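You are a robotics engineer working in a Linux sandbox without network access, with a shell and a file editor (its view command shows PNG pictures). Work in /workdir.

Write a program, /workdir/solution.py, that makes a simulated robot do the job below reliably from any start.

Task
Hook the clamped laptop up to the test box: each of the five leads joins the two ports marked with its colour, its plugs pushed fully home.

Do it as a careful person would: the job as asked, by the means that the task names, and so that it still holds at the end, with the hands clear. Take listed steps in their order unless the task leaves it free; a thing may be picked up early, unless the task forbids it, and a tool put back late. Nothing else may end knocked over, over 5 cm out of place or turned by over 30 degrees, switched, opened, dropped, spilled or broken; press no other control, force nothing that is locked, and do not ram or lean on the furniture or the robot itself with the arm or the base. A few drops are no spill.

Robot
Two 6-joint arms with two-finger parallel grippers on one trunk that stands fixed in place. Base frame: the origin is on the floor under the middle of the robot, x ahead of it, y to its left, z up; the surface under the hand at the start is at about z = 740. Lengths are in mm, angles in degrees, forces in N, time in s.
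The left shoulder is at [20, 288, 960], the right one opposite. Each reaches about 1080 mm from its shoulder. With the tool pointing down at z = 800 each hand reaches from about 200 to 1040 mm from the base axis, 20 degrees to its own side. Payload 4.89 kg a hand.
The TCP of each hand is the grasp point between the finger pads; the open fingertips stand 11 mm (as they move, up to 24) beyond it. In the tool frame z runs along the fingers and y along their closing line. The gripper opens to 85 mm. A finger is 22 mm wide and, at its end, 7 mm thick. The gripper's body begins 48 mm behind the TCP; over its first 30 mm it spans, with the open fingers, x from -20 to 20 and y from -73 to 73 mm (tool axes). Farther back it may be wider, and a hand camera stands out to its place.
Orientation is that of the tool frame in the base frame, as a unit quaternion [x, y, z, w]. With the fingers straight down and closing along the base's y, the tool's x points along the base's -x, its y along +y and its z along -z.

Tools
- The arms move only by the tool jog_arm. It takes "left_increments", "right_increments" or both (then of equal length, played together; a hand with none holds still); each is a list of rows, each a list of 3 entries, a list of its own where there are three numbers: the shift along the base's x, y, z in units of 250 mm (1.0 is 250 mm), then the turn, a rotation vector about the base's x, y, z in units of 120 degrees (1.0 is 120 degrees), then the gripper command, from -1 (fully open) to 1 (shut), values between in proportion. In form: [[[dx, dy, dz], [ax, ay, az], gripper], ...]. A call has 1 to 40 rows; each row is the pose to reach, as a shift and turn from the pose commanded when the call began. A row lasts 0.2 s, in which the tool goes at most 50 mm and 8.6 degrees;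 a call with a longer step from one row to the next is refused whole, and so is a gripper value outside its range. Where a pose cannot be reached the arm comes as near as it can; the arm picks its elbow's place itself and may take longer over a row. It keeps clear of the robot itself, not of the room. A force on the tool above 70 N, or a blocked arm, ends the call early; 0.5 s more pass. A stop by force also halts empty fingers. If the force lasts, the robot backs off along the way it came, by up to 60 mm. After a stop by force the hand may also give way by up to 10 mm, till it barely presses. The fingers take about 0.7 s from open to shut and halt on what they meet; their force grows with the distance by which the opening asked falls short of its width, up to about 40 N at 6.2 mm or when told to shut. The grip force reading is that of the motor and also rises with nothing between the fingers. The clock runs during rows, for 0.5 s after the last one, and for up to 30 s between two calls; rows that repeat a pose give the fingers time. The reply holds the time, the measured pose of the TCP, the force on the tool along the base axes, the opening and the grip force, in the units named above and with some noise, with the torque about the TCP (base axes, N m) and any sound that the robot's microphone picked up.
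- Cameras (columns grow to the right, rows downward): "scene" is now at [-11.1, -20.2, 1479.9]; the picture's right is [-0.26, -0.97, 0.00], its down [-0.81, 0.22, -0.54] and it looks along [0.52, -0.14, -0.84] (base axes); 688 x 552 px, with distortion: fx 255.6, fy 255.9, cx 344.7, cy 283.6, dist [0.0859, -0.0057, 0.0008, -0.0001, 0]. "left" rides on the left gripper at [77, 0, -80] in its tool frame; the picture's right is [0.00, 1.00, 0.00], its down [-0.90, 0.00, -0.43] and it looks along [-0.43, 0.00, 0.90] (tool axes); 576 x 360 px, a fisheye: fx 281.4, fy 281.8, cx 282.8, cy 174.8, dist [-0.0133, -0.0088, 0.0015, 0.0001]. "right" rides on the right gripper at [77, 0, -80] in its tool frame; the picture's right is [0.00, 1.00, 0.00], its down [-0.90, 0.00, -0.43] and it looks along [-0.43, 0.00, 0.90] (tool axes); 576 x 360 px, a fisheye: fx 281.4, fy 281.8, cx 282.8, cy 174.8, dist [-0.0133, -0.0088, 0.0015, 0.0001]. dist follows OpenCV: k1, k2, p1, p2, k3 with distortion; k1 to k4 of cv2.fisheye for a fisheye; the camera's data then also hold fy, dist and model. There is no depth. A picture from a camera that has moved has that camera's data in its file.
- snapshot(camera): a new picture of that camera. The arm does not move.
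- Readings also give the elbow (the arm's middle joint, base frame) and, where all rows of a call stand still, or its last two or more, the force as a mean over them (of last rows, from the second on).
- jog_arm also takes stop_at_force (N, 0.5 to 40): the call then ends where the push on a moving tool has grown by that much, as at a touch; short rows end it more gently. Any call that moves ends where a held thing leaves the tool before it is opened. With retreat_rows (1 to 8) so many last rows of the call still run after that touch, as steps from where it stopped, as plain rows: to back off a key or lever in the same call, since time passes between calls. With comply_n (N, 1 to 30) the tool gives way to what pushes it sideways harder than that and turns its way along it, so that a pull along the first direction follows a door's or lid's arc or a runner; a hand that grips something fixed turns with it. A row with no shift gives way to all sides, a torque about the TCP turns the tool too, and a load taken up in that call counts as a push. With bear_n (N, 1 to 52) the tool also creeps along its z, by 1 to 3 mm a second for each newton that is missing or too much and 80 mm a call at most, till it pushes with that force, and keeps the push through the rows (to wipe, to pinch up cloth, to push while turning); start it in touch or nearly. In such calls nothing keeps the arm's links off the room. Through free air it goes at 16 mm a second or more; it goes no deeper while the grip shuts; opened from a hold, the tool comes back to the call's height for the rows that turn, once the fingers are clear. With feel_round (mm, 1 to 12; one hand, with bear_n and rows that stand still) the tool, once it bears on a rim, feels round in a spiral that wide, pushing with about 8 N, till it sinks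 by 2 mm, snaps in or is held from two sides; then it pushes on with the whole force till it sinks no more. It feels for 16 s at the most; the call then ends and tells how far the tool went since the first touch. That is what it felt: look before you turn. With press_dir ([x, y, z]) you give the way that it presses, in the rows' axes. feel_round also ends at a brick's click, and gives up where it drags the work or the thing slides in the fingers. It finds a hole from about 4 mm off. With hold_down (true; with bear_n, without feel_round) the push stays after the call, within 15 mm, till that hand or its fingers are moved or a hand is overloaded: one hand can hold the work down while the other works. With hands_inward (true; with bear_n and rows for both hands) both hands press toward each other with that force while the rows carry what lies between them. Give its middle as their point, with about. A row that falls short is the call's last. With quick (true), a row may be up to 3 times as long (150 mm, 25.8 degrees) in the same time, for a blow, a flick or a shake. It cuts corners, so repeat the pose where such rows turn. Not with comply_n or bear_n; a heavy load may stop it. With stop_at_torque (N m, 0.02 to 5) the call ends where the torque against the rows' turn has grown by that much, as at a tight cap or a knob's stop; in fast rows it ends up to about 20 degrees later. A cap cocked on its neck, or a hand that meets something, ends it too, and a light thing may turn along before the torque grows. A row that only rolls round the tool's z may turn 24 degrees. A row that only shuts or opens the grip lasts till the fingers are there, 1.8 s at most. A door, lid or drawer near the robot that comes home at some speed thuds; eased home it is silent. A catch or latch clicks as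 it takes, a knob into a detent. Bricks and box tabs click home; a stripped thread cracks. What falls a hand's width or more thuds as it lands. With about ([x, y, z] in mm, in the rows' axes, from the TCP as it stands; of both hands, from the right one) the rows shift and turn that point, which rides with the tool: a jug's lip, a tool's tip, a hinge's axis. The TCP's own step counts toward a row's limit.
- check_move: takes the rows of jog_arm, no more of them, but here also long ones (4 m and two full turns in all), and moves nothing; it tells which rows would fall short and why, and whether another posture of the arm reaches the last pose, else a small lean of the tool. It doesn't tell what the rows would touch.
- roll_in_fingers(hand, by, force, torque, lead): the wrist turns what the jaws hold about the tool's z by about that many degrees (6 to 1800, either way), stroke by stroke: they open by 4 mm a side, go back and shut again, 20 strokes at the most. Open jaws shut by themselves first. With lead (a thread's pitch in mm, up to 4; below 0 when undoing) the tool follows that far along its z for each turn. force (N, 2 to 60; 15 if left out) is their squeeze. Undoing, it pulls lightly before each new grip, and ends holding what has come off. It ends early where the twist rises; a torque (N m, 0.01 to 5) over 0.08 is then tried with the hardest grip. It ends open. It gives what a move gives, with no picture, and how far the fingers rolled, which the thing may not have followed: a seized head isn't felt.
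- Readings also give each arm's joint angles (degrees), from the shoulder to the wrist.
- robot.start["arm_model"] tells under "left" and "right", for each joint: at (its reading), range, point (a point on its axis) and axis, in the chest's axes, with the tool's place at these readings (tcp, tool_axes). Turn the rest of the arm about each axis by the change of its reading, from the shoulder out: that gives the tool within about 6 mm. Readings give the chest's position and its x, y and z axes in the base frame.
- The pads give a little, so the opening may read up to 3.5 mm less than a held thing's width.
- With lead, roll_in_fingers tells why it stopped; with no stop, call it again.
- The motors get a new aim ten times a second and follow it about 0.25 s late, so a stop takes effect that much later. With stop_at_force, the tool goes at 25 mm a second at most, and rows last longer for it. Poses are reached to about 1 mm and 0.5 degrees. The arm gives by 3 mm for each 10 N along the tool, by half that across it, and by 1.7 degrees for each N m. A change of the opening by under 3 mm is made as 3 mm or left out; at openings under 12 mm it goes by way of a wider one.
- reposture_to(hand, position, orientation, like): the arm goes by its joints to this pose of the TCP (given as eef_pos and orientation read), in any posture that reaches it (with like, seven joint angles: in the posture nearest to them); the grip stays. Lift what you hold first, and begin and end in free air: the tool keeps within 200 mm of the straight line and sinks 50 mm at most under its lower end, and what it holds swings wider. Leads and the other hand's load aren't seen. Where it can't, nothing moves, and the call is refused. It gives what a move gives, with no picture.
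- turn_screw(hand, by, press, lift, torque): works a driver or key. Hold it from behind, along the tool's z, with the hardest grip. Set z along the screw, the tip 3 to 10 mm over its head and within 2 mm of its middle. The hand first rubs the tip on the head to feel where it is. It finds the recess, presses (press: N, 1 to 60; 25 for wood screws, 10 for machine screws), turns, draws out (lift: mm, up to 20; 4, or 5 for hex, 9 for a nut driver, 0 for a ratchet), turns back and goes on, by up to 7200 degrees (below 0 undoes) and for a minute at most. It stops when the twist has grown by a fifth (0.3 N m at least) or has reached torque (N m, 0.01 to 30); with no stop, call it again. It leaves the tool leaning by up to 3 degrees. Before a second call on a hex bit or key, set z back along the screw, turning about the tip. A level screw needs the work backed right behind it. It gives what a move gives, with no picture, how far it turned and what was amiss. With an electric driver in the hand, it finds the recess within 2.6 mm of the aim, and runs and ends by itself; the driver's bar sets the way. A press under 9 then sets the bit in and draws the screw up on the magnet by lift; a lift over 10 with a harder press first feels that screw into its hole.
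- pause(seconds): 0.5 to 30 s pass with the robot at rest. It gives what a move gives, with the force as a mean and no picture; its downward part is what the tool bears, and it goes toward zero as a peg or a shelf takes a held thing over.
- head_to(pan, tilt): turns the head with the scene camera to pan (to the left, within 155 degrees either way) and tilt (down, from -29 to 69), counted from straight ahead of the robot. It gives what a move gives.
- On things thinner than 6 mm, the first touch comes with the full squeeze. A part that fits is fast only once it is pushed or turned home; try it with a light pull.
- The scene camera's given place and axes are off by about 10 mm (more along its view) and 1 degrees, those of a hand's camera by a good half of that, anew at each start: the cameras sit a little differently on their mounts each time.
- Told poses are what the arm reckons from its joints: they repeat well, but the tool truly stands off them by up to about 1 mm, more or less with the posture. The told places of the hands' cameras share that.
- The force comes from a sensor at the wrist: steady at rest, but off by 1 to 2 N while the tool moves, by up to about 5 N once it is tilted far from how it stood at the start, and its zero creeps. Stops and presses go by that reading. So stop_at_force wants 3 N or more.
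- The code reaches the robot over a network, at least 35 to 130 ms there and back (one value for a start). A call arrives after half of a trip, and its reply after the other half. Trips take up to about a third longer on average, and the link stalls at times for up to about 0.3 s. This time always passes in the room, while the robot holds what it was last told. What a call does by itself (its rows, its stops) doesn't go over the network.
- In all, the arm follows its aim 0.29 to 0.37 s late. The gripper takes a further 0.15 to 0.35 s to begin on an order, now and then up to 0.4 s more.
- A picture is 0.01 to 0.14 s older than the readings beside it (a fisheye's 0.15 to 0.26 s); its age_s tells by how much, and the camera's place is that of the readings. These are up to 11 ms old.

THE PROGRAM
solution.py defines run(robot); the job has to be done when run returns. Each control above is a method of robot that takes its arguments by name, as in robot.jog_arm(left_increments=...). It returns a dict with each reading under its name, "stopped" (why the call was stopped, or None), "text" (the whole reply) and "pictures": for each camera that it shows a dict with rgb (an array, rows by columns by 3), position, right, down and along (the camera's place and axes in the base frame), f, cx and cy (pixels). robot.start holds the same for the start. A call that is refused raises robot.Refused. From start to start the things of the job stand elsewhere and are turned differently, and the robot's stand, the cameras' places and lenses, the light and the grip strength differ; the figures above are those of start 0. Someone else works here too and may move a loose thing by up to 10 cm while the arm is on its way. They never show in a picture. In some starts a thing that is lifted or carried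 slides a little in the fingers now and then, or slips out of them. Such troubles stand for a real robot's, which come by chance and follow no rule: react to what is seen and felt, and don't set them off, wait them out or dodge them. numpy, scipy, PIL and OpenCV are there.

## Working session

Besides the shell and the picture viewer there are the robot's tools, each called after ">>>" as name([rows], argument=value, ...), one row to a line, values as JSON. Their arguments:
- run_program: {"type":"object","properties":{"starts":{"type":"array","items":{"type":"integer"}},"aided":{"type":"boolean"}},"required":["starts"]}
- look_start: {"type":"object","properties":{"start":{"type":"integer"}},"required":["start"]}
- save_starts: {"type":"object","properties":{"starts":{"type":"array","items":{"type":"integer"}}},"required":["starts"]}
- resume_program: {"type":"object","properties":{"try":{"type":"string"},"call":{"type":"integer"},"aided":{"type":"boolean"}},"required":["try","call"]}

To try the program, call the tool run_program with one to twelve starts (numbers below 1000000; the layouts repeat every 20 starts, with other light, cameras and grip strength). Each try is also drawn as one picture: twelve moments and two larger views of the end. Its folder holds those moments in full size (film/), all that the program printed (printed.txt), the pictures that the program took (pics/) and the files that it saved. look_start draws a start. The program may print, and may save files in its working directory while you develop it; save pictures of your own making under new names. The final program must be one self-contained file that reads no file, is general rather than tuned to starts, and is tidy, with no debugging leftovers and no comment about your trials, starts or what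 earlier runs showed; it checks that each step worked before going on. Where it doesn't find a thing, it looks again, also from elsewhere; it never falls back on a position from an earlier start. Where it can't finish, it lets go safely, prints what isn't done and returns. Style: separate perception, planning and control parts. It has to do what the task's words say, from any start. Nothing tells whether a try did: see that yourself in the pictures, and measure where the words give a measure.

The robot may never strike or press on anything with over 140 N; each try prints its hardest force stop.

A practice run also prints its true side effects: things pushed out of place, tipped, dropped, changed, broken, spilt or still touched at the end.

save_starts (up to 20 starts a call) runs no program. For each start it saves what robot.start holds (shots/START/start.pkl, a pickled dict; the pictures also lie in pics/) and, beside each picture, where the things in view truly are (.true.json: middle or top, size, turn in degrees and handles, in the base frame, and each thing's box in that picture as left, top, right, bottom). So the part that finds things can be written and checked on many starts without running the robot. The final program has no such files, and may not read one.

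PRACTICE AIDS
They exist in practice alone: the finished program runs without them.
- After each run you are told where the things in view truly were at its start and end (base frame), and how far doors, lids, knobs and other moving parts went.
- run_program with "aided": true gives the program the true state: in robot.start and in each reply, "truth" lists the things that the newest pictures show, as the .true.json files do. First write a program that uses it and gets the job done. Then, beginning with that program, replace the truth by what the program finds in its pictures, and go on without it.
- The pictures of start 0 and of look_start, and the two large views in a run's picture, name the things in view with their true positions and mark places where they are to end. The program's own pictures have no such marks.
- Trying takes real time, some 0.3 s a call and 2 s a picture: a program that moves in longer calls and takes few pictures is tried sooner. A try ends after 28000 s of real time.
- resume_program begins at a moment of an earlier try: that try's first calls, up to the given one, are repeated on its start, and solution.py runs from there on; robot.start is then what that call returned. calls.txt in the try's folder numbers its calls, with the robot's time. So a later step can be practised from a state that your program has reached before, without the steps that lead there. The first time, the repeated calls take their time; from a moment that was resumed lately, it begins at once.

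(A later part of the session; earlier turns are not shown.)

```bash
cd /workdir; tail -n +200 runs/012_start1/log.txt | cut -c1-220; cat dev/p4_plan.py
```

```text
      ranks v45 black (465,106,68) 0.89=51
   choose  -> Move(black [464.6 105.8 745.7][67.7 -0.   0. ] laptop 50.66 True)
   hand_for  -> right
   examine  -> [v46, Move(black [464.6 106.5 745.4][68.6 -0.5  0.2] laptop 50.66 True)]
   pick_grasp  -> Grasp([457.3  87.7 765.5][-111.4   13.  -180. ] 24.90 15.50 1.71 None)
   fit_lying black -> Fit([464.6 106.5 745.7][68.6 -1.3 11.2] 1.00)
      #227 to [457.1  87.5 763. ] at [457.   87.5 765.8] F [0.3 0.9 0.3] M [-0.13, 0.03, 0.0] op 25.0 0.1 STOP
      #228 to [457.   87.5 765.8] at [457.   87.4 766.1] F [0.  1.5 0.5] M [-0.22, -0.03, -0.02] op 10.9 43.9 
   pinch  -> True
   take  -> [[-15.2   0.   24.7][180.  -12.5 180. ], 0.00]
#228 bring right black laptop [-15.2   0.   24.7][180.  -12.5 180. ]
      #229 to [457.   87.5 835.8] at [456.8  87.3 835.3] F [ 0.3  0.9 -1.2] M [-0.09, -0.03, -0.02] op 10.9 43.3 
      #230 to [611.1 301.3 802.8] at [611.  301.1 803. ] F [ 0.4  1.2 -0.7] M [-0.12, -0.05, -0.03] op 10.9 43.7 
   held v48 steady [ 0.2  0.1  0.1 -0.   0.5 -0.2] 0.5 SLID [  2.2   0.1   3.8   0.  -11.9   0.1] 0.74
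   bring  -> [-18.1   0.1  21.5][ 179.9   -0.5 -180. ]
#231 plug_in right black laptop [-18.1   0.1  21.5][ 179.9   -0.5 -180. ]
      #233 to [629.5 301.3 803.4] at [629.  301.3 802.8] F [-0.5  0.7 -0.2] M [-0.08, -0.09, 0.0] op 10.9 44.2 
      #234 to [632.5 301.3 803.4] at [630.7 301.7 802.7] F [-4.8  0.3  0.1] M [-0.21, 0.07, -0.02] op 10.9 43.9 
      #235 to [635.5 301.3 803.4] at [631.  301.7 803.1] F [-12.3  -1.6   1.7] M [-0.25, 0.22, -0.06] op 10.9 43.7 
      #236 to [638.5 301.3 803.4] at [631.6 301.6 803.2] F [-16.2  -0.1   2.5] M [-0.22, 0.29, -0.03] op 10.9 44.0 
      #237 to [641.5 301.3 803.4] at [632.1 301.6 803.5] F [-20.9  -0.8   3. ] M [-0.09, 0.37, -0.03] op 10.9 43.5 
      #238 to [644.5 301.3 803.4] at [632.8 301.7 804.2] F [-21.7   0.3   4.2] M [-0.05, 0.37, 0.0] op 10.9 43.7 
      #239 to [647.5 301.3 803.4] at [633.5 301.3 804.4] F [-24.8   2.4   5.3] M [0.0, 0.51, 0.06] op 10.9 43.6 
      #240 to [650.5 301.3 803.4] at [635.1 301.1 805.1] F [-27.3   2.5   6.8] M [-0.01, 0.57, 0.05] op 10.9 43.9 
      #241 to [653.5 301.3 803.4] at [635.1 301.1 805.1] F [-27.1   2.3   6.7] M [0.04, 0.58, 0.06] op 10.9 44.0 
      #242 to [656.5 301.3 803.4] at [636.6 301.1 805.8] F [-29.2   3.8   8.7] M [0.06, 0.73, 0.08] op 10.9 43.9 
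      #243 to [659.5 301.3 803.4] at [642.3 298.4 805.1] F [-21.9   4.1   6.7] M [-0.02, 0.55, 0.05] op 10.9 43.9 
      #244 to [642.6 301.3 803.4] at [635.3 297.9 803. ] F [ 0.1  0.8 -0.3] M [-0.1, 0.0, -0.01] op 10.9 44.4 
   push  -> stuck
Trying again: the right hand fell short
#246 let_go right
#247 choose 
Trying again: the right hand fell short
#249 let_go right
#250 choose 
Trying again: the right hand fell short
#252 let_go right
#253 choose 
Trying again: the right hand fell short
#255 let_go right
#256 choose 
Trying again: the right hand fell short
#258 let_go right
#259 choose 
Trying again: the right hand fell short
#261 let_go right
#262 choose 
Trying again: the right hand fell short
#264 let_go right
#265 choose 
Trying again: the right hand fell short
#267 let_go right
#268 choose 
Trying again: the right hand fell short
#270 let_go right
#271 choose 
Trying again: the right hand fell short
#273 let_go right
#274 choose 
Trying again: the right hand fell short
#276 let_go right
#277 choose 
Trying again: the right hand fell short
#279 let_go right
#280 choose 
Trying again: the right hand fell short
#282 let_go right
#283 choose 
Trying again: the right hand fell short
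#285 let_go right
#286 choose 
Trying again: the right hand fell short
#288 let_go right
#289 choose 
Trying again: the right hand fell short
#291 let_go right
#292 choose 
Trying again: the right hand fell short
#294 let_go right
#295 choose 
Trying again: the right hand fell short
#297 let_go right
#298 choose 
Trying again: the right hand fell short
#300 let_go right
sim time 464.2 cpu 24 calls 301 views 49
Traceback (most recent call last):
  File "solution.py", line 1721, in run
    job.look_down(job.active, job.site.frame.apply([-85, 0, 0]), 385.0); job.finish()
    ~~~~~~~~~~~~~^^^^^^^^^^^^^^^^^^^^^^^^^^^^^^^^^^^^^^^^^^^^^^^^^^^^^^
  File "solution.py", line 1275, in look_down
    return self.look_from(hand, (viewpoint(self.site.blocks, target, distance, tool_axes(*tilt)) for tilt in tilts))
           ~~~~~~~~~~~~~~^^^^^^^^^^^^^^^^^^^^^^^^^^^^^^^^^^^^^^^^^^^^^^^^^^^^^^^^^^^^^^^^^^^^^^^^^^^^^^^^^^^^^^^^^^^
  File "solution.py", line 1270, in look_from
    hand.glide(*self.route(hand, tool), opening=FULL_OPENING)
    ~~~~~~~~~~^^^^^^^^^^^^^^^^^^^^^^^^^^^^^^^^^^^^^^^^^^^^^^^
  File "solution.py", line 1224, in glide
    raise Setback(f"the {self.side} hand fell short")
<run_path>.Setback: the right hand fell short

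# =============================================================================
# Planning
# =============================================================================

def tool_axes(heading, lean, roll=0.0):
    """Fingers down, tipped forward by lean and sideways by roll; the camera is behind them."""
    return turn("zxy", heading, roll, -lean) @ FINGERS_DOWN


def viewpoint(blocks, target, distance, axes, margin=15.0):
    """Tool pose that aims the open hand's camera at a point, backed off till the hand is clear."""
    sight = axes @ turn("y", -CAMERA_TILT) @ UP
    tool = Pose(target - distance * sight - axes @ CAMERA_IN_TOOL, axes)
    while min(block.distance(tool.apply(hand_points(FULL_OPENING))).min() for block in blocks) < margin:
        tool = tool.shifted(-5.0 * sight)
    return tool


def close_viewpoints(site, lead, pose):
    """Tool poses for a close look at a loose plug: unhindered ones first, of these the steepest."""
    spine = pose.apply([[-back, 0, 0] for back in range(0, 50, 7)])
    tilts = [(pose.heading * share, lean, 0.0) for share in (1.0, 0.5, 0.0) for lean in (-CAMERA_TILT, -10.0, 5.0)]
    tilts += [(0.0, lean, roll) for lean in (-10.0, 15.0) for roll in (-25.0, 25.0)]
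    tools = [viewpoint(site.blocks, spine[4], 185.0, tool_axes(*tilt)) for tilt in tilts]
    return sorted(tools, key=lambda tool: np.any([block.hides(tool.apply(CAMERA_IN_TOOL), spine)
                                                  for block in site.blocks], 0).sum() // 2)


@dataclass
class Grasp:
    """A way to pinch a lead, back mm behind the front of the plug's body.

    One with a shift serves to tug the plug elsewhere; one without is firm enough to plug it in.
    """
    tool: Pose
    opening: float
    back: float
    cost: float
    shift: np.ndarray = None


def floored(tool, opening, floor):
    """The tool pose slid along its fingers till the hand stands on the floor."""
    height = floor - (hand_points(opening) @ tool.R[2]).min()
    return tool.shifted(tool.R[:, 2] * (height - tool.p[2]) / tool.R[2, 2])


def litter_under(tool, opening, litter):
    """Area of the litter that the fingers would land on or sweep up."""
    local = tool.local(litter.points)
    along = np.clip((PAD_HALF_WIDTH + 2.0 - np.abs(local[:, 0])) / 2.0, 0, 1)
    across = np.clip((opening / 2 + PAD_THICKNESS + 1.0 - np.abs(local[:, 1])) / 1.5, 0, 1)
    return litter.area * float(along @ across)


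def best_pinch(places, thickness, gaps, tilt, litter, site):
    """The cheapest pinch with one tilt of the hand among (back, frame) places, or None."""
    def comes_down_freely(grasp):
        hand = grasp.tool.apply(hand_points(grasp.opening))
        return all(site.clearance(hand + height * UP) > 2.0 for height in (0.0, 15.0, 30.0))

    flip, lean, roll = tilt
    grasps = []
    for (back, frame), gap in product(places, gaps):
        opening = thickness + 2 * gap
        tool = floored(Pose(frame.p, tool_axes(frame.heading + flip, lean, roll)), opening, site.table_z)
        cost = LITTER_COST * litter_under(tool, opening, litter) + 12.0 / gap + 0.3 * abs(back - places[0][0])
        grasps.append(Grasp(tool, opening, back, cost))
    return next(filter(comes_down_freely, sorted(grasps, key=lambda grasp: grasp.cost)), None)


def firm_grasps(lead, pose, litter, site):
    """Grasps by the flanks that leave the front of the plug free, best first."""
    places = [(back, pose @ Pose([-back, 0, 0])) for back in (15.5, 18.0, 21.0, 24.0)]
    grasps = []
    for lean, roll in ((GRASP_LEAN, 0), (GRASP_LEAN, 5), (GRASP_LEAN, -5), (GRASP_LEAN + 10, 0)):
        grasp = best_pinch(places, lead.width, (7.0, 5.0, 3.5, 2.3), (0, lean, roll), litter, site)
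        if grasp:
            grasps.append(replace(grasp, cost=grasp.cost + abs(roll) + 0.5 * (lean - GRASP_LEAN)))
    return sorted(grasps, key=lambda grasp: grasp.cost)


def loose_grasps(lead, pose, trace, litter, site, is_seen):
    """Pinches along the cable and, if the plug is seen, on its body, with any tilt of the hand that holds."""
    body = [(back, pose @ Pose([-back, 0, 0])) for back in (16.0, 22.0, 10.0) if is_seen]
    cable = [(lead.length + RELIEF_LENGTH + TRACE_STEP * (i + 1), frame) for i, frame in enumerate(trace)
             if i % 2 and site.on_table(frame.p, 25.0)]
    grip_height = lead.height / 2 - 1.0 if lead.is_round else lead.height - 4.0
    grasps = []
    for flip, lean in ((0, 0), (0, 25), (0, -20), (180, 0)):
        options = [(body, lead.width, [gap for gap in (7.0, 4.0, 2.3) if grip_height
                                       > (lead.width + gap + PAD_THICKNESS) * np.sin(np.radians(abs(roll)))], roll)
                   for roll in (0, -10, 10, -17, 17)]
        options += [(cable[i:i + 3], lead.cable, (8.0, 5.0), 0) for i in range(0, len(cable), 3)]
        for places, thickness, gaps, roll in options:
            grasp = best_pinch(places, thickness, gaps, (flip, lean, roll), litter, site)
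            if grasp:
                extra = 0.2 * grasp.back + 0.4 * abs(roll) + 0.2 * abs(lean) + 0.04 * flip
                grasps.append(replace(grasp, cost=grasp.cost + extra))
    return grasps


def trailing(chain, shifts):
    """Where a limp chain of points ends up when its first point is pulled by each of the shifts."""
    links = np.linalg.norm(np.diff(chain, axis=0), axis=1)
    points = np.repeat(chain[None], len(shifts), 0)
    for _ in range(20):
        points[:, 0] += shifts / 20
        for i, link in enumerate(links):
            points[:, i + 1] = points[:, i] + link * unit(points[:, i + 1] - points[:, i])
    return points


def best_shift(lead, pose, tool, litter, site, by_cable=False, distances=(45, 70, 95, 120, 150, 190)):
    """The level shift of the holding hand that brings a plug to the freest spot, and its cost, or None.

    A plug that is pulled by its cable ends up somewhere between a stiff and a limp cable's outcome.
    """
    shifts = np.array([distance * direction(heading) for distance, heading in product(distances, range(0, 360, 20))])
    spine = pose.apply([[-lead.length, 0, 0], [-lead.length / 2, 0, 0], [0, 0, 0]])
    outcomes = [spine + shifts[:, None]]
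    lengths = np.linalg.norm(shifts, axis=1)
    costs = 0.05 * lengths
    if by_cable:
        pinch = np.r_[tool.p[:2], pose.p[2]]
        costs[shifts @ unit(pinch - spine[0]) < 0.25 * lengths] = np.inf
        outcomes.append(trailing(np.vstack([pinch, spine]), shifts)[:, 1:])
    outcomes = np.array(outcomes)
    room = cKDTree(np.vstack([litter.points, site.frame.p])).query(outcomes)[0].min(2) - lead.width / 2
    costs += np.maximum(28.0 - room, 0.0).mean(0) + 0.5 * np.maximum(14.0 - room, 0.0).max(0)
    middles = outcomes[:, :, 1].mean(0)
    costs += 0.3 * np.maximum(NEAREST_EASY_X - middles[:, 0], 0.0)
    costs += 0.1 * np.maximum(np.abs(site.frame.local(middles)[:, 1]) - 280.0, 0.0)
    for device in set(DEVICES) - set(site.open_ports(lead)):
        costs += 0.5 * np.maximum(np.linalg.norm(middles - site.survey.port(device, lead).p, axis=1) - SLACK_RADIUS, 0)
    costs[~(site.on_table(outcomes, 45.0) & (site.frame.local(outcomes)[..., 0] < -55.0)).all((0, 2))] = np.inf

    regrasp = floored(Pose(spine[1], tool_axes(pose.heading, GRASP_LEAN)), 30.0, site.table_z).apply(hand_points(30.0))
    carried = np.vstack([tool.apply(hand_points(10.0)), spine]) + TUG_LIFT * UP
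    tightest = min(site.clearance(carried) - 0.5, 8.0)
    for k in np.argsort(costs)[:np.isfinite(costs).sum()]:
        if site.clearance(regrasp + shifts[k]) > 15.0 and all(
                site.clearance(carried + share * shifts[k]) > tightest for share in (0.1, 0.25, 0.5, 0.75, 1.0)):
            return shifts[k], costs[k]
    return None


def tugs_in_order(lead, pose, grasps, litter, site):
    """Yields the grasps with their best shifts, cheapest first. Shifts are planned only as far as needed."""
    planned = []
    for grasp in sorted(grasps, key=lambda grasp: grasp.cost):
        planned.sort(key=lambda tug: tug.cost)
        while planned and planned[0].cost < grasp.cost + 4.0:
            yield planned.pop(0)
        found = best_shift(lead, pose, grasp.tool, litter, site, by_cable=grasp.back > lead.length)
        if found:
            planned.append(replace(grasp, shift=found[0], cost=grasp.cost + found[1]))
    yield from sorted(planned, key=lambda tug: tug.cost)


@dataclass
class Move:
    """A loose plug and the device that it is to go to. One that is not seen is only guessed to lie there."""
    lead: Lead
    pose: Pose
    device: Device
    cost: float
    is_seen: bool = True


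def pick_device(site, lead, pose, twin):
    """The device that leaves the lead without a loop: the left one for its left plug."""
    free = site.open_ports(lead)
    if len(free) == 1:
        return free[0]
    is_left = pose.local(twin.p)[1] < 0 if twin else site.frame.local(pose.p)[1] > 0
    return LAPTOP if is_left else BOX


def rank_moves(view, site, lead, fits, litter):
    """Costs for a lead's loose plugs: begun leads go first, then those near the ports, free plugs before others."""
    depths = [-site.frame.local(body_middle(lead, fit.pose))[0] for fit in fits]
    moves = []
    for fit, depth in zip(fits, depths):
        grasps = firm_grasps(lead, fit.pose, litter.without(view, lead, fit.pose, []), site)
        twin = next((other.pose for other in fits if other is not fit), None)
        cost = 25.0 * len(site.open_ports(lead)) + 0.1 * min(depths) + 0.03 * depth
        cost += min(0.15 * grasps[0].cost, 8.0) if grasps else 8.0
        cost += 200.0 * max(SURE_SUPPORT + 0.05 - fit.support, 0.0)
        moves.append(Move(lead, fit.pose, pick_device(site, lead, fit.pose, twin), cost))
    return moves


class Places:
    """A tally of things that happened to plugs, by where each lay."""

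    def __init__(self):
        self.entries = []

    def add(self, lead, pose):
        self.entries.append((lead, body_middle(lead, pose)))

    def count(self, lead, pose):
        return sum(other is lead and np.linalg.norm(place - body_middle(lead, pose)) < 15.0
                   for other, place in self.entries)


def holds_flanks(lead, opening):
    """Whether the fingers' opening fits a plug that sits square between them."""
    return -1.3 < opening - lead.width < 0.9


def squared_hold(held):
    """A plug's frame in the tool once the pads have centred it and turned it parallel."""
    ahead = unit(held.R[:, 0] * [1, 0, 1])
    return Pose(held.p * [1, 0, 1], np.column_stack([ahead, [0, 1, 0], np.cross(ahead, [0, 1, 0])]))


def upright_hold(lead, held):
    """A plug's frame in the tool; a round plug's roll is chosen to keep the hand upright."""
    if not lead.is_round:
        return held
    ahead = held.R[:, 0]
    up = unit(np.cross(ahead, [0.0, 1.0, 0.0]))
    return Pose(held.p, np.column_stack([ahead, np.cross(up, ahead), up]))


def insertion_pose(lead, port, held, depth, shift=(0.0, 0.0)):
    """Tool pose that puts the held plug's tip that deep into the port."""
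    return port @ Pose([depth - lead.tip_length, *shift]) @ held.inverse()
```

```bash
cd /workdir; cat dev/p0_head.py dev/p5_control.py
```

```text
"""Hook the clamped laptop up to the test box with the five coloured leads.

Perception finds the two rows of ports, calibrates the hand cameras on them and
fits plug models to pictures. Planning picks the next plug, the hand and the
grasp. Control moves the arms, feels each plug home and checks every step.
Lengths are in mm, angles in degrees and forces in N, in the robot's base frame.
"""
from dataclasses import dataclass, replace
from functools import lru_cache
from itertools import islice, product

import cv2
import numpy as np
from numpy.lib.stride_tricks import sliding_window_view
from scipy.ndimage import gaussian_filter1d
from scipy.optimize import least_squares, linear_sum_assignment
from scipy.spatial import cKDTree
from scipy.spatial.transform import Rotation
from scipy.special import erf

# =============================================================================
# Geometry and the shapes of the things
# =============================================================================

UP = np.array([0.0, 0.0, 1.0])
FINGERS_DOWN = np.diag([-1.0, 1.0, -1.0])
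NOMINAL_TABLE_Z = 740.0
PORT_HEIGHT = 42.0
RELIEF_LENGTH = 10.0
CAMERA_IN_TOOL = np.array([77.0, 0.0, -80.0])
CAMERA_TILT = 25.5
FULL_OPENING = 85.0
PAD_HALF_WIDTH = 11.0
PAD_THICKNESS = 7.0
TABLE_HALF_WIDTH = 560.0

LYING_SPREAD = (4, 4, 1, 4, 3, 8)
PILED_SPREAD = (3, 3, 3, 14, 7, 6)
HELD_SPREAD = (0.7, 1.5, 0.5, 2, 2, 2)
SLID_SPREAD = (5, 1.5, 5, 2, 15, 2)
SEATED_SPREAD = (6, 0.7, 0.3, 2, 2, 2)

TRACE_STEP = 4.0
LEAD_LENGTH = 640.0
SURE_SUPPORT = 0.62

GRASP_LEAN = 13.0
TRAVEL_HEIGHT = 160.0
CARRY_HEIGHT = 75.0
TUG_LIFT = 20.0
TUG_COST = 25.0
LITTER_COST = 2.0
NEAREST_EASY_X = 340.0
SLACK_RADIUS = 430.0
HOME_GAP = 1.2
MAX_PUSH = 52.0
MAX_TURNS = 26
SURVEY_VIEWS = ((210, 30, 22, 0), (210, -30, 22, 0), (160, 0, 25, 20), (160, 0, 25, -20), (190, 0, 38, 0),
                (180, 20, 32, -10), (180, -20, 32, 10))
OVERVIEW_PLACES = ((-85, 0), (-170, 170), (-170, -170), (20, 0))
ENTRY_SHIFTS = ((0, 0), (0, -1.2), (0, 1.2), (1.0, 0), (-1.0, 0), (1.0, -1.5), (-1.0, -1.5), (1.0, 1.5), (-1.0, 1.5))


def turn(axes, *angles):
    """Rotation matrix from intrinsic turns about the named axes."""
    angles = angles if len(angles) > 1 else angles[0]
    return Rotation.from_euler(axes.upper(), angles, degrees=True).as_matrix()


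def from_rotvec(vector):
    return Rotation.from_rotvec(vector, degrees=True).as_matrix()


def to_rotvec(matrix):
    return Rotation.from_matrix(matrix).as_rotvec(degrees=True)


def wrap(angle):
    return (angle + 180.0) % 360.0 - 180.0


def direction(heading):
    return np.array([np.cos(np.radians(heading)), np.sin(np.radians(heading)), 0.0])


def unit(vectors):
    return vectors / np.linalg.norm(vectors, axis=-1, keepdims=True)


def box_corners(xs, ys, zs):
    return np.array(list(product(xs, ys, zs)), float)


class Pose:
    """A frame: its origin p and its axes as the columns of R."""

    def __init__(self, p=(0.0, 0.0, 0.0), R=np.eye(3)):
        self.p, self.R = np.array(p, float), np.array(R, float)

    def __matmul__(self, other):
        return Pose(self.apply(other.p), self.R @ other.R)

    def apply(self, points):
        return np.asarray(points, float) @ self.R.T + self.p

    def local(self, points):
        return (np.asarray(points, float) - self.p) @ self.R

    def inverse(self):
        return Pose(-self.p @ self.R, self.R.T)

    def shifted(self, vector):
        return Pose(self.p + vector, self.R)

    def nudged(self, step):
        """This frame after a shift and a turn, both in its own axes."""
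        return self @ Pose(step[:3], from_rotvec(step[3:]))

    def offset_to(self, other):
        """The step for which nudged() gives the other frame."""
        return np.r_[self.local(other.p), to_rotvec(self.R.T @ other.R)]

    @property
    def heading(self):
        return np.degrees(np.arctan2(self.R[1, 0], self.R[0, 0]))

    def levelled(self, z):
        """The level frame with the same heading at the height z."""
        return Pose([*self.p[:2], z], turn("z", self.heading))

    def unrolled(self):
        """The frame with the same x axis whose y axis is level."""
        return Pose(self.p, turn("zy", self.heading, -np.degrees(np.arcsin(self.R[2, 0]))))


@dataclass(frozen=True)
class Lead:
    """A kind of lead. A plug's frame sits on the front of its body, x toward the tip."""
    name: str
    rgb: tuple
    is_round: bool
    length: float
    width: float
    height: float
    tip_length: float
    hole: tuple
    cable: float
    relief: tuple


LEADS = (
    Lead("yellow", (0.90, 0.72, 0.10), False, 27.6, 15.0, 12.4, 13.0, (12.9, 9.2), 5.4, (8.7, 6.0)),
    Lead("blue", (0.13, 0.33, 0.78), False, 29.8, 20.0, 10.5, 9.0, (15.2, 5.7), 5.0, (8.5, 5.9)),
    Lead("red", (0.78, 0.15, 0.15), False, 29.6, 16.0, 8.5, 9.0, (13.2, 5.7), 4.2, (7.8, 5.2)),
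    Lead("green", (0.15, 0.60, 0.25), True, 28.0, 9.4, 9.4, 14.0, (4.7, 4.7), 3.6, (7.8, 4.3)),
    Lead("black", (0.10, 0.10, 0.10), True, 29.8, 10.9, 10.9, 9.5, (6.7, 6.7), 4.0, (8.1, 5.1)),
)
BLACK = LEADS[-1]


@dataclass(frozen=True)
class Device:
    """The laptop or the box. Its frame sits on the middle port, x into the device.

    The looks are rectangles (y from, y to, other axis from, to, grey) painted in turn:
    top_look along x on its top, front_look by height over the table on its front.
    """
    name: str
    width: float
    depth: float
    height: float
    pitch: float
    bar_height: float
    top_look: tuple
    front_look: tuple


LAPTOP = Device(
    "laptop", 212.0, 320.0, 58.0, 38.0, 29.0,
    top_look=((-140, 140, -18, 250, 0.5), (-106, 106, 0, 250, 0.45), (-106, 106, -18, -2, 0.22),
              (-82, -20, 27, 54, 0.95), (92, 122, 135, 190, 0.2), (-122, -92, 135, 190, 0.2)),
    front_look=((-102, 102, 14, 40, 1.0), (-102, 102, 33, 40, 0.45)))
BOX = Device(
    "box", 226.0, 150.0, 107.0, 40.0, 31.0,
    top_look=((-140, 140, -36, 175, 0.55), (-113, 113, 0, 150, 1.0), (-113, 113, -18, 0, 0.25))
    + tuple((y - 2.5, y + 2.5, 50, 120, 0.2) for y in range(-73, 68, 14)),
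    front_look=((-108, 108, 14, 52, 1.0),)
    + tuple((y - 4, y + 4, 39, 45, 0.2) for y in range(-80, 81, 40)))
DEVICES = (LAPTOP, BOX)


def port_offsets(device):
    """The five ports in the device's frame, from left to right."""
    return np.array([[0.0, (2 - i) * device.pitch, 0.0] for i in range(5)])


def finger_reach(opening):
    """How far the fingertips stand beyond the TCP."""
    return np.interp(opening, [0, 20, 36, 50, 65, 85], [24.0, 23.8, 22.6, 20.8, 17.6, 11.0])


def hand_boxes(opening):
    """Boxes (x range, y range, z range) in the tool frame that enclose the hand."""
    half, tip = opening / 2, finger_reach(opening)
    knuckle = 64.0 + 9.0 * opening / FULL_OPENING
    elbow = min(half + 32.0, knuckle)
    finger = [((-11, 11), (half, half + PAD_THICKNESS), (tip - 38, tip)),
              ((-11, 11), (half + PAD_THICKNESS, half + 13), (tip - 40, tip - 8)),
              ((-15, 15), (half * 0.7, half + 17), (tip - 52, tip - 36)),
              ((-18, 18), (half * 0.5, elbow), (-45, tip - 44)),
              ((-20, 20), (0, (elbow + knuckle) / 2 + 3), (-60, -45)),
              ((-20, 20), (0, knuckle), (-100, -60))]
    mirrored = [(xs, (-ys[1], -ys[0]), zs) for xs, ys, zs in finger]
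    body = [((-40, 40), (-40, 40), (-200, -98)), ((-58, -30), (-19, 19), (-123, -82)),
            ((62, 100), (-16, 16), (-118, -82))]
    return finger + mirrored + body


@lru_cache(maxsize=None)
def hand_points(opening):
    """Points along the edges of the hand's boxes, in the tool frame."""
    points = []
    for ranges in hand_boxes(opening):
        for axis, (low, high) in enumerate(ranges):
            steps = list(ranges)
            steps[axis] = np.linspace(low, high, 2 + int((high - low) / 12))
            points.append(box_corners(*steps))
    return np.vstack(points)


@dataclass
class Block:
    """An obstacle: a box given by its ranges along a frame's axes."""
    frame: Pose
    ranges: tuple

    def distance(self, points):
        """Of each point from the box; below zero inside it."""
        low, high = np.array(self.ranges, float).T
        beyond = np.abs(self.frame.local(points) - (low + high) / 2) - (high - low) / 2
        return np.linalg.norm(np.maximum(beyond, 0), axis=-1) + np.minimum(beyond.max(-1), 0)

    def hides(self, eye, points, margin=1.5):
        """Whether the box lies on the line of sight from the eye to each point."""
        low, high = np.array(self.ranges, float).T
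        start = self.frame.local(eye)
        run = self.frame.local(points) - start + 1e-9
        first, second = (low - margin - start) / run, (high + margin - start) / run
        enter, leave = np.minimum(first, second).max(-1), np.maximum(first, second).min(-1)
        return (enter < leave) & (enter < 1) & (leave > 0)


def device_blocks(device, frame):
    """The device's case, its foot plate and the clamps or screws at its sides."""
    half, floor = device.width / 2, -PORT_HEIGHT
    return [Block(frame, ((0, device.depth), (-half, half), (floor, floor + device.height))),
            Block(frame, ((0, device.depth), (-half - 15, half + 15), (floor, floor + 5))),
            Block(frame, ((120, device.depth), (-half - 20, half + 20), (floor, floor + 75)))]


def seated_block(lead, port):
    """A plug in its port, with the stiff first stretch of its cable."""
    half = np.array([lead.width, lead.height]) / 2
    return Block(port, ((-lead.length - 25, 0), (-half[0], half[0]), (-half[1] - 2, half[1])))


# =============================================================================
# Control
# =============================================================================

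class Setback(Exception):
    """A step did not work; the job goes on from a fresh look."""


class Hand:
    """One arm with its gripper and camera. aim is the pose last commanded."""

    def __init__(self, robot, side):
        self.robot, self.side = robot, side
        self.sign = 1.0 if side == "left" else -1.0
        self.reading = robot.start
        self.aim = self.pose
        self.asked = FULL_OPENING
        self.survey = None

    def _read(self, name):
        return np.array(self.reading[f"{self.side}_{name}"], float)

    @property
    def pose(self):
        return Pose(self._read("eef_pos"), Rotation.from_quat(self._read("orientation")).as_matrix())

    @property
    def opening(self):
        return float(self._read("opening"))

    @property
    def force(self):
        return self._read("mean force" if f"{self.side}_mean force" in self.reading else "force")

    @property
    def heard_snap(self):
        return any(line.startswith("heard") and ("snap" in line or "click" in line)
                   for line in self.reading["text"].splitlines())

    def _split(self, axes):
        """An orientation as a heading within this wrist's range and a tilt."""
        _, _, z, w = Rotation.from_matrix(axes @ FINGERS_DOWN).as_quat()
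        middle = -35.0 * self.sign
        heading = middle + wrap(2 * np.degrees(np.arctan2(z, w)) - middle)
        return np.r_[heading, to_rotvec(turn("z", -heading) @ axes @ FINGERS_DOWN)]

    def _path(self, start, goal, step, angle):
        first, last = self._split(start.R), self._split(goal.R)
        swing = abs(last[0] - first[0]) + np.linalg.norm(last[1:] - first[1:])
        count = int(np.ceil(max(np.linalg.norm(goal.p - start.p) / step, swing / angle, 1)))
        poses = []
        for share in np.arange(1, count + 1) / count:
            heading, *tilt = first + share * (last - first)
            poses.append(Pose(start.p + share * (goal.p - start.p), turn("z", heading) @ from_rotvec(tilt) @ FINGERS_DOWN))
        return poses

    def _rows(self, poses):
        grip = 1.0 - 2.0 * self.asked / FULL_OPENING
        rows = [[((pose.p - self.aim.p) / 250).tolist(), (to_rotvec(pose.R @ self.aim.R.T) / 120).tolist(), grip]
                for pose in poses]
        return {f"{self.side}_increments": rows}

    def move(self, *goals, opening=None, step=40.0, angle=8.0, rest=0, **options):
        """Goes through the poses along straight lines. Returns False if something stopped it."""
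        if opening is not None:
            self.asked = float(np.clip(opening, 0.0, FULL_OPENING))
        poses = [self.aim]
        for goal in goals:
            poses += self._path(poses[-1], goal, step, angle) + [goal]
        poses = poses[1:-1] + poses[-1:] * rest
        while poses:
            count = next((i for i, pose in enumerate(poses[:40])
                          if np.linalg.norm(to_rotvec(pose.R @ self.aim.R.T)) > 165), 40)
            batch, poses = poses[:count], poses[count:]
            self.reading = self.robot.jog_arm(**self._rows(batch), **options)
            self.aim = batch[-1]
            if self.reading["stopped"]:
                self.aim = self.pose
                return False
        return True

    def reaches(self, *goals):
        poses = [self.aim]
        for goal in goals:
            poses += self._path(poses[-1], goal, 400.0, 60.0)
        return "fall short" not in self.robot.check_move(**self._rows(poses[1:]))["text"]

    def route(self, goal, height):
        """Up to the height, across and down to the goal."""
        top = max(height, min(self.aim.p[2], goal.p[2]))
        first, last = (pose.shifted(max(top - pose.p[2], 0.0) * UP) for pose in (self.aim, goal))
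        return [first] * bool(self.aim.p[2] < top - 1) + [last] * bool(goal.p[2] < top - 1) + [goal]

    def glide(self, *goals, rest=3, **options):
        """A move through free air that has to arrive."""
        if not self.move(*goals, rest=rest, **options):
            raise Setback(f"the {self.side} hand was stopped: {self.reading['stopped']}")
        miss = self.aim.offset_to(self.pose)
        if rest and (np.linalg.norm(miss[:3]) > 4.0 or np.linalg.norm(miss[3:]) > 3.0):
            raise Setback(f"the {self.side} hand fell short")
        if rest >= 2:
            self.aim = self.aim.nudged(0.4 * miss)

        self.move(self.aim, opening=opening, rest=1)

    def look(self):
        picture = self.robot.snapshot(camera=self.side)["pictures"][self.side]
        return View(picture, self.survey.mount, self.pose, self.opening)
```

```bash
cd /workdir; ls runs/012_start1 | head -20; sed -n 240,262p runs/012_start1/calls.txt | cut -c1-400; cat dev/p3_table.py dev/p2_plugs.py
```

```text
calls.txt
film
film.png
log.txt
pics
printed.txt
solution.py
v000.pkl
v001.pkl
v002.pkl
v003.pkl
v004.pkl
v005.pkl
v006.pkl
v007.pkl
v008.pkl
v009.pkl
v010.pkl
v011.pkl
v012.pkl
240 396.8 s jog_arm
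241 397.7 s jog_arm
242 399.5 s jog_arm
243 401.1 s jog_arm
244 402.8 s jog_arm
245 404.4 s jog_arm
246 406.6 s jog_arm
247 407.9 s jog_arm
248 408.1 s check_move
249 410.8 s jog_arm
250 412.2 s jog_arm
251 412.3 s check_move
252 413.9 s jog_arm
253 415.2 s jog_arm
254 415.4 s check_move
255 416.9 s jog_arm
256 418.3 s jog_arm
257 418.5 s check_move
258 420.0 s jog_arm
259 421.4 s jog_arm
260 421.5 s check_move
261 423.1 s jog_arm
262 424.4 s jog_arm
# ---- The table with its leads ------------------------------------------------

class Site:
    """The fixed things and the plugs already seated. Its frame lies on the table between the devices."""

    def __init__(self, survey, edge):
        self.survey, self.edge = survey, edge
        self.seated = set()
        left, right = (survey.frames[device].p for device in DEVICES)
        heading = np.degrees(np.arctan2(right[0] - left[0], left[1] - right[1]))
        self.frame = Pose((left + right) / 2 - PORT_HEIGHT * UP, turn("z", heading))
        self.table_z = self.frame.p[2]

    @property
    def blocks(self):
        return ([block for device in DEVICES for block in device_blocks(device, self.survey.frames[device])]
                + [seated_block(lead, self.survey.port(device, lead)) for device, lead in self.seated])

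    def open_ports(self, lead):
        return [device for device in DEVICES if (device, lead) not in self.seated]

    def clearance(self, points):
        return min(block.distance(points).min() for block in self.blocks)

    def in_sight(self, view, points):
        """Whether the picture shows each point, past the hand and the fixed things."""
        visible = view.sample(view.clear, points) > 0.5
        for block in self.blocks:
            visible &= ~block.hides(view.pose.p, points)
        return visible

    def on_table(self, points, margin=0.0):
        local = self.frame.local(points)
        return (local[..., 0] > margin - self.edge) & (np.abs(local[..., 1]) < TABLE_HALF_WIDTH - margin)


def find_plugs(view, lead, site, plane, xs, ys):
    """The loose plugs of a lead that a picture shows in a patch of the table, best first."""
    def allowed(grid):
        return site.in_sight(view, grid) & site.on_table(grid, 4.0 if lead is BLACK else -20.0)

    fits = []
    for score, pose in spot_plugs(view, lead, plane, xs, ys, allowed):
        fit = fit_plug([view], lead, pose, LYING_SPREAD, reach=4.0)
        fits.append(Fit(fit.pose, (score + fit.support) / 2))
    return sorted((fit for fit in fits if fit.support > 0.45), key=lambda fit: -fit.support)


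def trace_cable(view, lead, pose, site, length=220.0):
    """Level frames along a plug's cable as the picture shows it, TRACE_STEP apart, each facing the plug."""
    height = site.table_z + lead.cable / 2 + 1.0
    sight = pose.apply([-lead.length - RELIEF_LENGTH, 0, 0]) - view.pose.p
    frame = Pose(view.pose.p + sight * (height - view.pose.p[2]) / sight[2], turn("z", pose.heading))
    blur = 1.5 * view.focal[0] / np.linalg.norm(sight)
    ridge = cv2.GaussianBlur(view.likeness(lead) * view.clear, (0, 0), blur)
    cover = np.max([view.likeness(other) for other in LEADS], 0)
    bends = np.arange(-36.0, 36.1, 3.0)
    rays = -np.arange(3.0, 13.0)[:, None] * np.array([direction(bend) for bend in bends])[:, None]
    frames, last_seen, doubt = [], 0, 0.0
    while len(frames) * TRACE_STEP < length and doubt < 24.0:
        scores = view.sample(ridge, frame.apply(rays)).mean(1) - 0.1 * (bends / 30.0) ** 2
        frame = frame @ Pose(R=turn("z", bends[scores.argmax()])) @ Pose([-TRACE_STEP, 0, 0])
        frames.append(frame)
        point = frame.p[None, None]
        in_sight = site.in_sight(view, point).all()
        if in_sight and view.sample(ridge, point).max() > 0.4:
            last_seen, doubt = len(frames), 0.0
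        else:
            doubt += TRACE_STEP * (1.0 if in_sight and view.sample(cover, point).max() < 0.5 else 0.4)
    return frames[:last_seen]


def guess_free_end(view, lead, port, site):
    """Where the cable of a seated plug goes out of sight, as a plug's frame, or None."""
    trace = [frame for frame in trace_cable(view, lead, port, site, LEAD_LENGTH) if site.on_table(frame.p, 10.0)]
    if len(trace) < 30:
        return None
    end = trace[-3] @ Pose([-lead.length - RELIEF_LENGTH, 0, 0], turn("z", 180))
    return end.levelled(site.table_z + lead.height / 2)


@dataclass
class Litter:
    """The points of the table that leads cover, the area of each, and whose they are."""
    points: np.ndarray
    owners: np.ndarray
    area: float

    def _less(self, lead, covered):
        keep = ~(covered & np.isin(self.owners, [LEADS.index(lead), LEADS.index(BLACK)]))
        return Litter(self.points[keep], self.owners[keep], self.area)

    def apart_from(self, lead, pose, trace):
        """What is left when a plug and its traced cable, as seen in another picture, are taken away."""
        spine = [pose.apply([-back, 0, 0]) for back in range(0, 44, 4)] + [frame.p for frame in trace]
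        return self._less(lead, cKDTree(spine).query(self.points)[0] < lead.width / 2 + 6.0)

    def without(self, view, lead, pose, trace):
        """What is left when a plug and its traced cable, as seen in the same picture, are taken away."""
        own = np.zeros(view.size[::-1], np.uint8)
        parts = [pose.apply(part) for part in plug_parts(lead)[:2]]
        parts += [frame.apply(box_corners((-TRACE_STEP, 2 * TRACE_STEP), (-4, 4), (0,))) for frame in trace]
        for part in parts:
            cv2.fillConvexPoly(own, cv2.convexHull(np.round(view.project(part)).astype(np.int32)), 1)
        pixels = np.clip(np.round(view.project(self.points)), 0, view.size - 1).astype(int)
        return self._less(lead, cv2.dilate(own, np.ones((5, 5)))[pixels[:, 1], pixels[:, 0]] > 0)


def find_litter(view, site, plane, xs, ys):
    grid = plane_grid(plane.shifted(3.0 * UP), xs, ys)
    layers = np.array([view.sample(view.likeness(lead), grid) * (0.9 if lead is BLACK else 1.0) for lead in LEADS])
    taken = (layers.max(0) > 0.6) & site.in_sight(view, grid) & site.on_table(grid, 8.0)
    return Litter(grid[taken], layers.argmax(0)[taken], (xs[1] - xs[0]) ** 2)


def find_held(view, lead, expected):
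    """The plug between the fingers; it may have slid from where it is expected."""
    steady = fit_plug([view], lead, expected, HELD_SPREAD, reach=4.0)
    starts = ((0, 0, 0), (0, -4, 0), (0, 4, 0), (-5, 0, 0), (5, 0, 0), (0, 2, -15), (0, -2, 15))
    best = max((fit_plug([view], lead, expected.nudged([x, 0, z, 0, pitch, 0]), SLID_SPREAD, reach=8.0)
                for x, z, pitch in starts), key=lambda fit: fit.support)
    return best if best.support > steady.support + 0.13 else steady


def seated_gap(view, lead, port):
    """Gap between a port and the body of the plug in it, or None if it shows no plug."""
    fits = [fit_plug([view], lead, port @ Pose([-gap, 0, 0]), SEATED_SPREAD, reach=4.0) for gap in (0, 5, 10)]
    best = max(fits, key=lambda fit: fit.support)
    return -port.local(best.pose.p)[0] if best.support > 0.45 else None


# ---- Plugs -------------------------------------------------------------------

def ring(x, diameter, count=20):
    angles = np.linspace(0, 2 * np.pi, count, endpoint=False)
    return np.c_[np.full(count, x), np.cos(angles) * diameter / 2, np.sin(angles) * diameter / 2]


def plug_parts(lead):
    """Corner points of the convex parts of a plug: body, strain relief, start of the cable."""
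    if lead.is_round:
        body = np.vstack([ring(0, lead.width - 1.2), ring(-0.6, lead.width),
                          ring(0.6 - lead.length, lead.width), ring(-lead.length, lead.width - 1.2)])
    else:
        half = np.array([lead.length, lead.width, lead.height]) / 2
        signs = box_corners((-1, 1), (-1, 1), (-1, 1))
        body = np.vstack([signs * (half - 0.7 * (1 - axis)) for axis in np.eye(3)]) - [half[0], 0, 0]
    end = -lead.length - RELIEF_LENGTH
    return (body, np.vstack([ring(-lead.length, lead.relief[0], 12), ring(end, lead.relief[1], 12)]),
            np.vstack([ring(end + 1, lead.cable + 1, 8), ring(end - 12, lead.cable + 3, 8)]))


def plug_outline(view, lead, pose):
    """Points of the plug on its outline in a picture, with the outline's outward normals."""
    parts = plug_parts(lead)
    pixels = [view.project(pose.apply(part)).astype(np.float32) for part in parts]
    orders = [cv2.convexHull(p, returnPoints=False).ravel() for p in pixels]
    points, normals = [], []
    for i in (0, 1):
        ends, corners = pixels[i][orders[i]], parts[i][orders[i]]
        ends, corners = np.vstack([ends, ends[:1]]), np.vstack([corners, corners[:1]])
        sides = np.diff(ends, axis=0)
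        run = np.r_[0, np.cumsum(np.linalg.norm(sides, axis=1))]
        for at in np.arange(0.7, run[-1], 1.5):
            k = np.searchsorted(run, at) - 1
            share = (at - run[k]) / (run[k + 1] - run[k])
            pixel = ends[k] + share * sides[k]
            if all(cv2.pointPolygonTest(pixels[j][orders[j]], (float(pixel[0]), float(pixel[1])), True) < -1.5
                   for j in range(3) if j != i):
                normal = np.array([sides[k, 1], -sides[k, 0]]) / (run[k + 1] - run[k])
                points.append(corners[k] + share * (corners[k + 1] - corners[k]))
                normals.append(normal * np.sign(normal @ (pixel - ends.mean(0))))
    return np.reshape(points, (-1, 3)), np.reshape(normals, (-1, 2))


def find_edges(view, lead, pixels, normals, reach):
    """How far along each normal the plug's colour ends, and how sure that is (0 to 1)."""
    step = 0.5
    along = np.arange(-reach - 3, reach + 3.1, step)
    lines = pixels[:, None] + along[None, :, None] * normals[:, None]
    tint, like = (read_pixels(image, lines) for image in (view.tint(lead), view.likeness(lead)))
    fall = -gaussian_filter1d(tint, 1.2, axis=1, order=1, mode="nearest") / step
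    inner, outer = np.roll(like, 4, 1), np.roll(like, -5, 1)
    if lead is BLACK:
        sure = np.clip(fall / 0.07, 0, 1) * np.clip(1.6 + 2.0 * np.roll(tint, 4, 1), 0, 1)
        sure *= read_pixels(view.clear, lines + 1.5 * normals[:, None]) > 0.5
    else:
        sure = np.clip(fall / 0.04, 0, 1) * np.clip(inner * (1.25 - outer), 0, 1)
    peak = (fall >= np.roll(fall, 1, 1)) & (fall > np.roll(fall, -1, 1)) & (np.abs(along) <= reach)
    merit = peak * sure * np.sqrt(np.maximum(fall, 0)) / (1 + (along / reach) ** 2)
    rows, best = np.arange(len(pixels)), np.clip(merit.argmax(1), 1, len(along) - 2)
    before, here, after = (fall[rows, best + k] for k in (-1, 0, 1))
    offsets = along[best] + step * (after - before) / np.maximum(2 * (2 * here - before - after), 1e-9)
    inside = np.all((pixels > 4) & (pixels < view.size - 5), axis=1)
    return np.clip(offsets, -reach, reach), sure[rows, best] * (merit[rows, best] > 0) * inside


@dataclass
class Fit:
    """A plug's pose, and the share of its outline that the pictures bear out."""
    pose: Pose
    support: float


def outline_errors(view, lead, pose, reach):
    """For each outline point: how it follows the pose's six axes, its error, and how sure that is.

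    A seventh column stands for the shade next to the pads, which pulls an edge inward.
    """
    points, normals = plug_outline(view, lead, pose)
    if len(points) < 8:
        return np.zeros((30, 7)), np.zeros(30), np.zeros(30)
    pixels = view.project(pose.apply(points))
    offsets, sure = find_edges(view, lead, pixels, normals, reach)
    shaded = read_pixels(view.clear, (pixels + 2.5 * normals)[None])[0] < 0.5
    slopes = [((view.project(pose.nudged(0.1 * axis).apply(points)) - pixels) * normals).sum(1) / 0.1
              for axis in np.eye(6)]
    keep = ~shaded if lead is BLACK and shaded.mean() < 0.9 else np.ones_like(shaded)
    return np.column_stack([*slopes, -1.0 * shaded])[keep], offsets[keep], sure[keep]


def fit_plug(views, lead, start, spread, reach=6.0, prior=None):
    """Fits the plug's outline to pictures. spread: how far it may lie from the prior, per axis."""
    pose, prior, support = start, prior or start, 0.0
    stiffness = np.r_[spread, 0.6] ** -2.0
    for span in (reach, reach, 0.7 * reach, 0.5 * reach, 2.5, 2.0, 1.8, 1.8):
        errors = [outline_errors(view, lead, pose, max(span, 1.8)) for view in views]
        slopes, offsets, sure = (np.concatenate(column) for column in zip(*errors))
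        scale, step = max(0.4 * span, 0.5), np.zeros(7)
        for _ in range(4):
            weight = sure / (1 + ((offsets - slopes @ step) / scale) ** 2) / (3.0 * scale) ** 2
            step = np.linalg.solve(slopes.T @ (slopes * weight[:, None]) + np.diag(stiffness),
                                   slopes.T @ (weight * offsets) + np.r_[pose.offset_to(prior), 0.6] * stiffness)
        pose = pose.nudged(step[:6])
        support = np.mean((sure > 0.3) & (np.abs(offsets - slopes @ step) < 0.9))
    return Fit(pose, support)


def lying_pose(lead, x, y, heading, table_z, roll=0.0):
    """Frame of a plug that lies on the table with the middle of its body at x, y."""
    sine, cosine = abs(np.sin(np.radians(roll))), abs(np.cos(np.radians(roll)))
    height = lead.height if lead.is_round else lead.height * cosine + lead.width * sine
    return Pose([x, y, table_z + height / 2], turn("zx", heading, roll)) @ Pose([lead.length / 2, 0, 0])


def body_middle(lead, pose):
    return pose.apply([-lead.length / 2, 0, 0])


def plug_roll(lead, pose):
    """How far a plug is rolled from lying flat, from -90 to 90; either face may be up."""
    return 0.0 if lead.is_round else wrap(2 * np.degrees(np.arctan2(pose.R[2, 1], pose.R[2, 2]))) / 2


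@lru_cache(maxsize=None)
def plug_kernels(length, width, heading, step):
    """Averaging kernels over a lying plug: body, cable's start, left and right flank, tip."""
    axis = np.arange(-round(36 / step), round(36 / step) + 1) * step
    x, y = np.meshgrid(axis, axis, indexing="ij")
    ahead, side = direction(heading), direction(heading + 90)
    a, s = x * ahead[0] + y * ahead[1], x * side[0] + y * side[1]
    half, wide = length / 2, width / 2

    def strip(a0, a1, s0, s1):
        weight = (np.clip(np.minimum(a - a0, a1 - a) / step + 0.5, 0, 1)
                  * np.clip(np.minimum(s - s0, s1 - s) / step + 0.5, 0, 1))
        return (weight / weight.sum()).astype(np.float32).ravel()

    return (strip(1 - half, half - 1, 0.5 - wide, wide - 0.5), strip(-half - 17, -half - 3, -1.8, 1.8),
            strip(-half - 15, half, wide + 2.5, wide + 6.5), strip(-half - 15, half, -wide - 6.5, -wide - 2.5),
            strip(half + 3.5, half + 17, -4, 4))


def spot_plugs(view, lead, plane, xs, ys, allowed):
    """Likely lying plugs in a patch of the table, best first, as (score, frame)."""
    grid = plane_grid(plane.shifted(0.65 * lead.height * UP), xs, ys)
    step = xs[1] - xs[0]
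    clear = view.sample(view.clear, grid)
    like = view.sample(view.likeness(lead), grid) * clear
    others = np.max([view.sample(view.likeness(other), grid) for other in LEADS
                     if other is not lead and other is not BLACK], 0)
    filled = np.maximum(like, 0.7 * others * cv2.dilate(like, np.ones((int(9 / step) | 1,) * 2)))
    rows, cols = np.nonzero((cv2.blur(filled, (int(8 / step) | 1,) * 2) > 0.6) & allowed(grid))
    if not len(rows):
        return []
    pad = round(36 / step)
    images = np.pad(filled, pad), np.pad(np.maximum(like, 0.5 * (1 - clear)), pad, constant_values=0.5)
    windows = [sliding_window_view(image, (2 * pad + 1,) * 2)[rows, cols].reshape(len(rows), -1) for image in images]
    postures = np.array(list(product(range(0, 360, 6), (0,) if lead.is_round else (0, 90))))
    kernels = np.array([plug_kernels(lead.length, lead.height if roll else lead.width, heading, step)
                        for heading, roll in postures])
    body, cable = (windows[0] @ kernels[:, k].T for k in (0, 1))
    left, right, tip = (windows[1] @ kernels[:, k].T for k in (2, 3, 4))
    scores = (body - 0.4 * (1 - cable) - 0.6 * np.minimum(left, right) - 0.2 * np.maximum(left, right) - 0.8 * tip
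              - 0.12 * (postures[:, 1] > 0))
    found = []
    for k in np.argsort(-scores.max(1)):
        score, (heading, roll), place = scores[k].max(), postures[scores[k].argmax()], grid[rows[k], cols[k]]
        if score < 0.4 or len(found) == 5:
            break
        gaps = [(place - body_middle(lead, pose)) @ turn("z", pose.heading) for _, pose in found]
        if all(not -1.2 < ahead / lead.length < 0.8 or abs(side) > 0.8 * lead.width for ahead, side, _ in gaps):
            found.append((score, lying_pose(lead, *place[:2], heading + plane.heading, plane.p[2], roll)))
    return found


def fit_lying(views, lead, pose, table_z):
    """A loose plug's frame from two pictures; it may lie rolled or on top of something."""
    best = fit_plug(views, lead, pose, PILED_SPREAD, reach=5.0)
    if best.support < 0.75:
        x, y, _ = body_middle(lead, pose)
        for roll, lift in product((0,) if lead.is_round else (0, -45, 45, 90), (0.0, 5.0, 11.0)):
            fit = fit_plug(views, lead, lying_pose(lead, x, y, pose.heading, table_z + lift, roll), PILED_SPREAD)
            best = fit if fit.support > best.support + 0.03 else best
    return best
```

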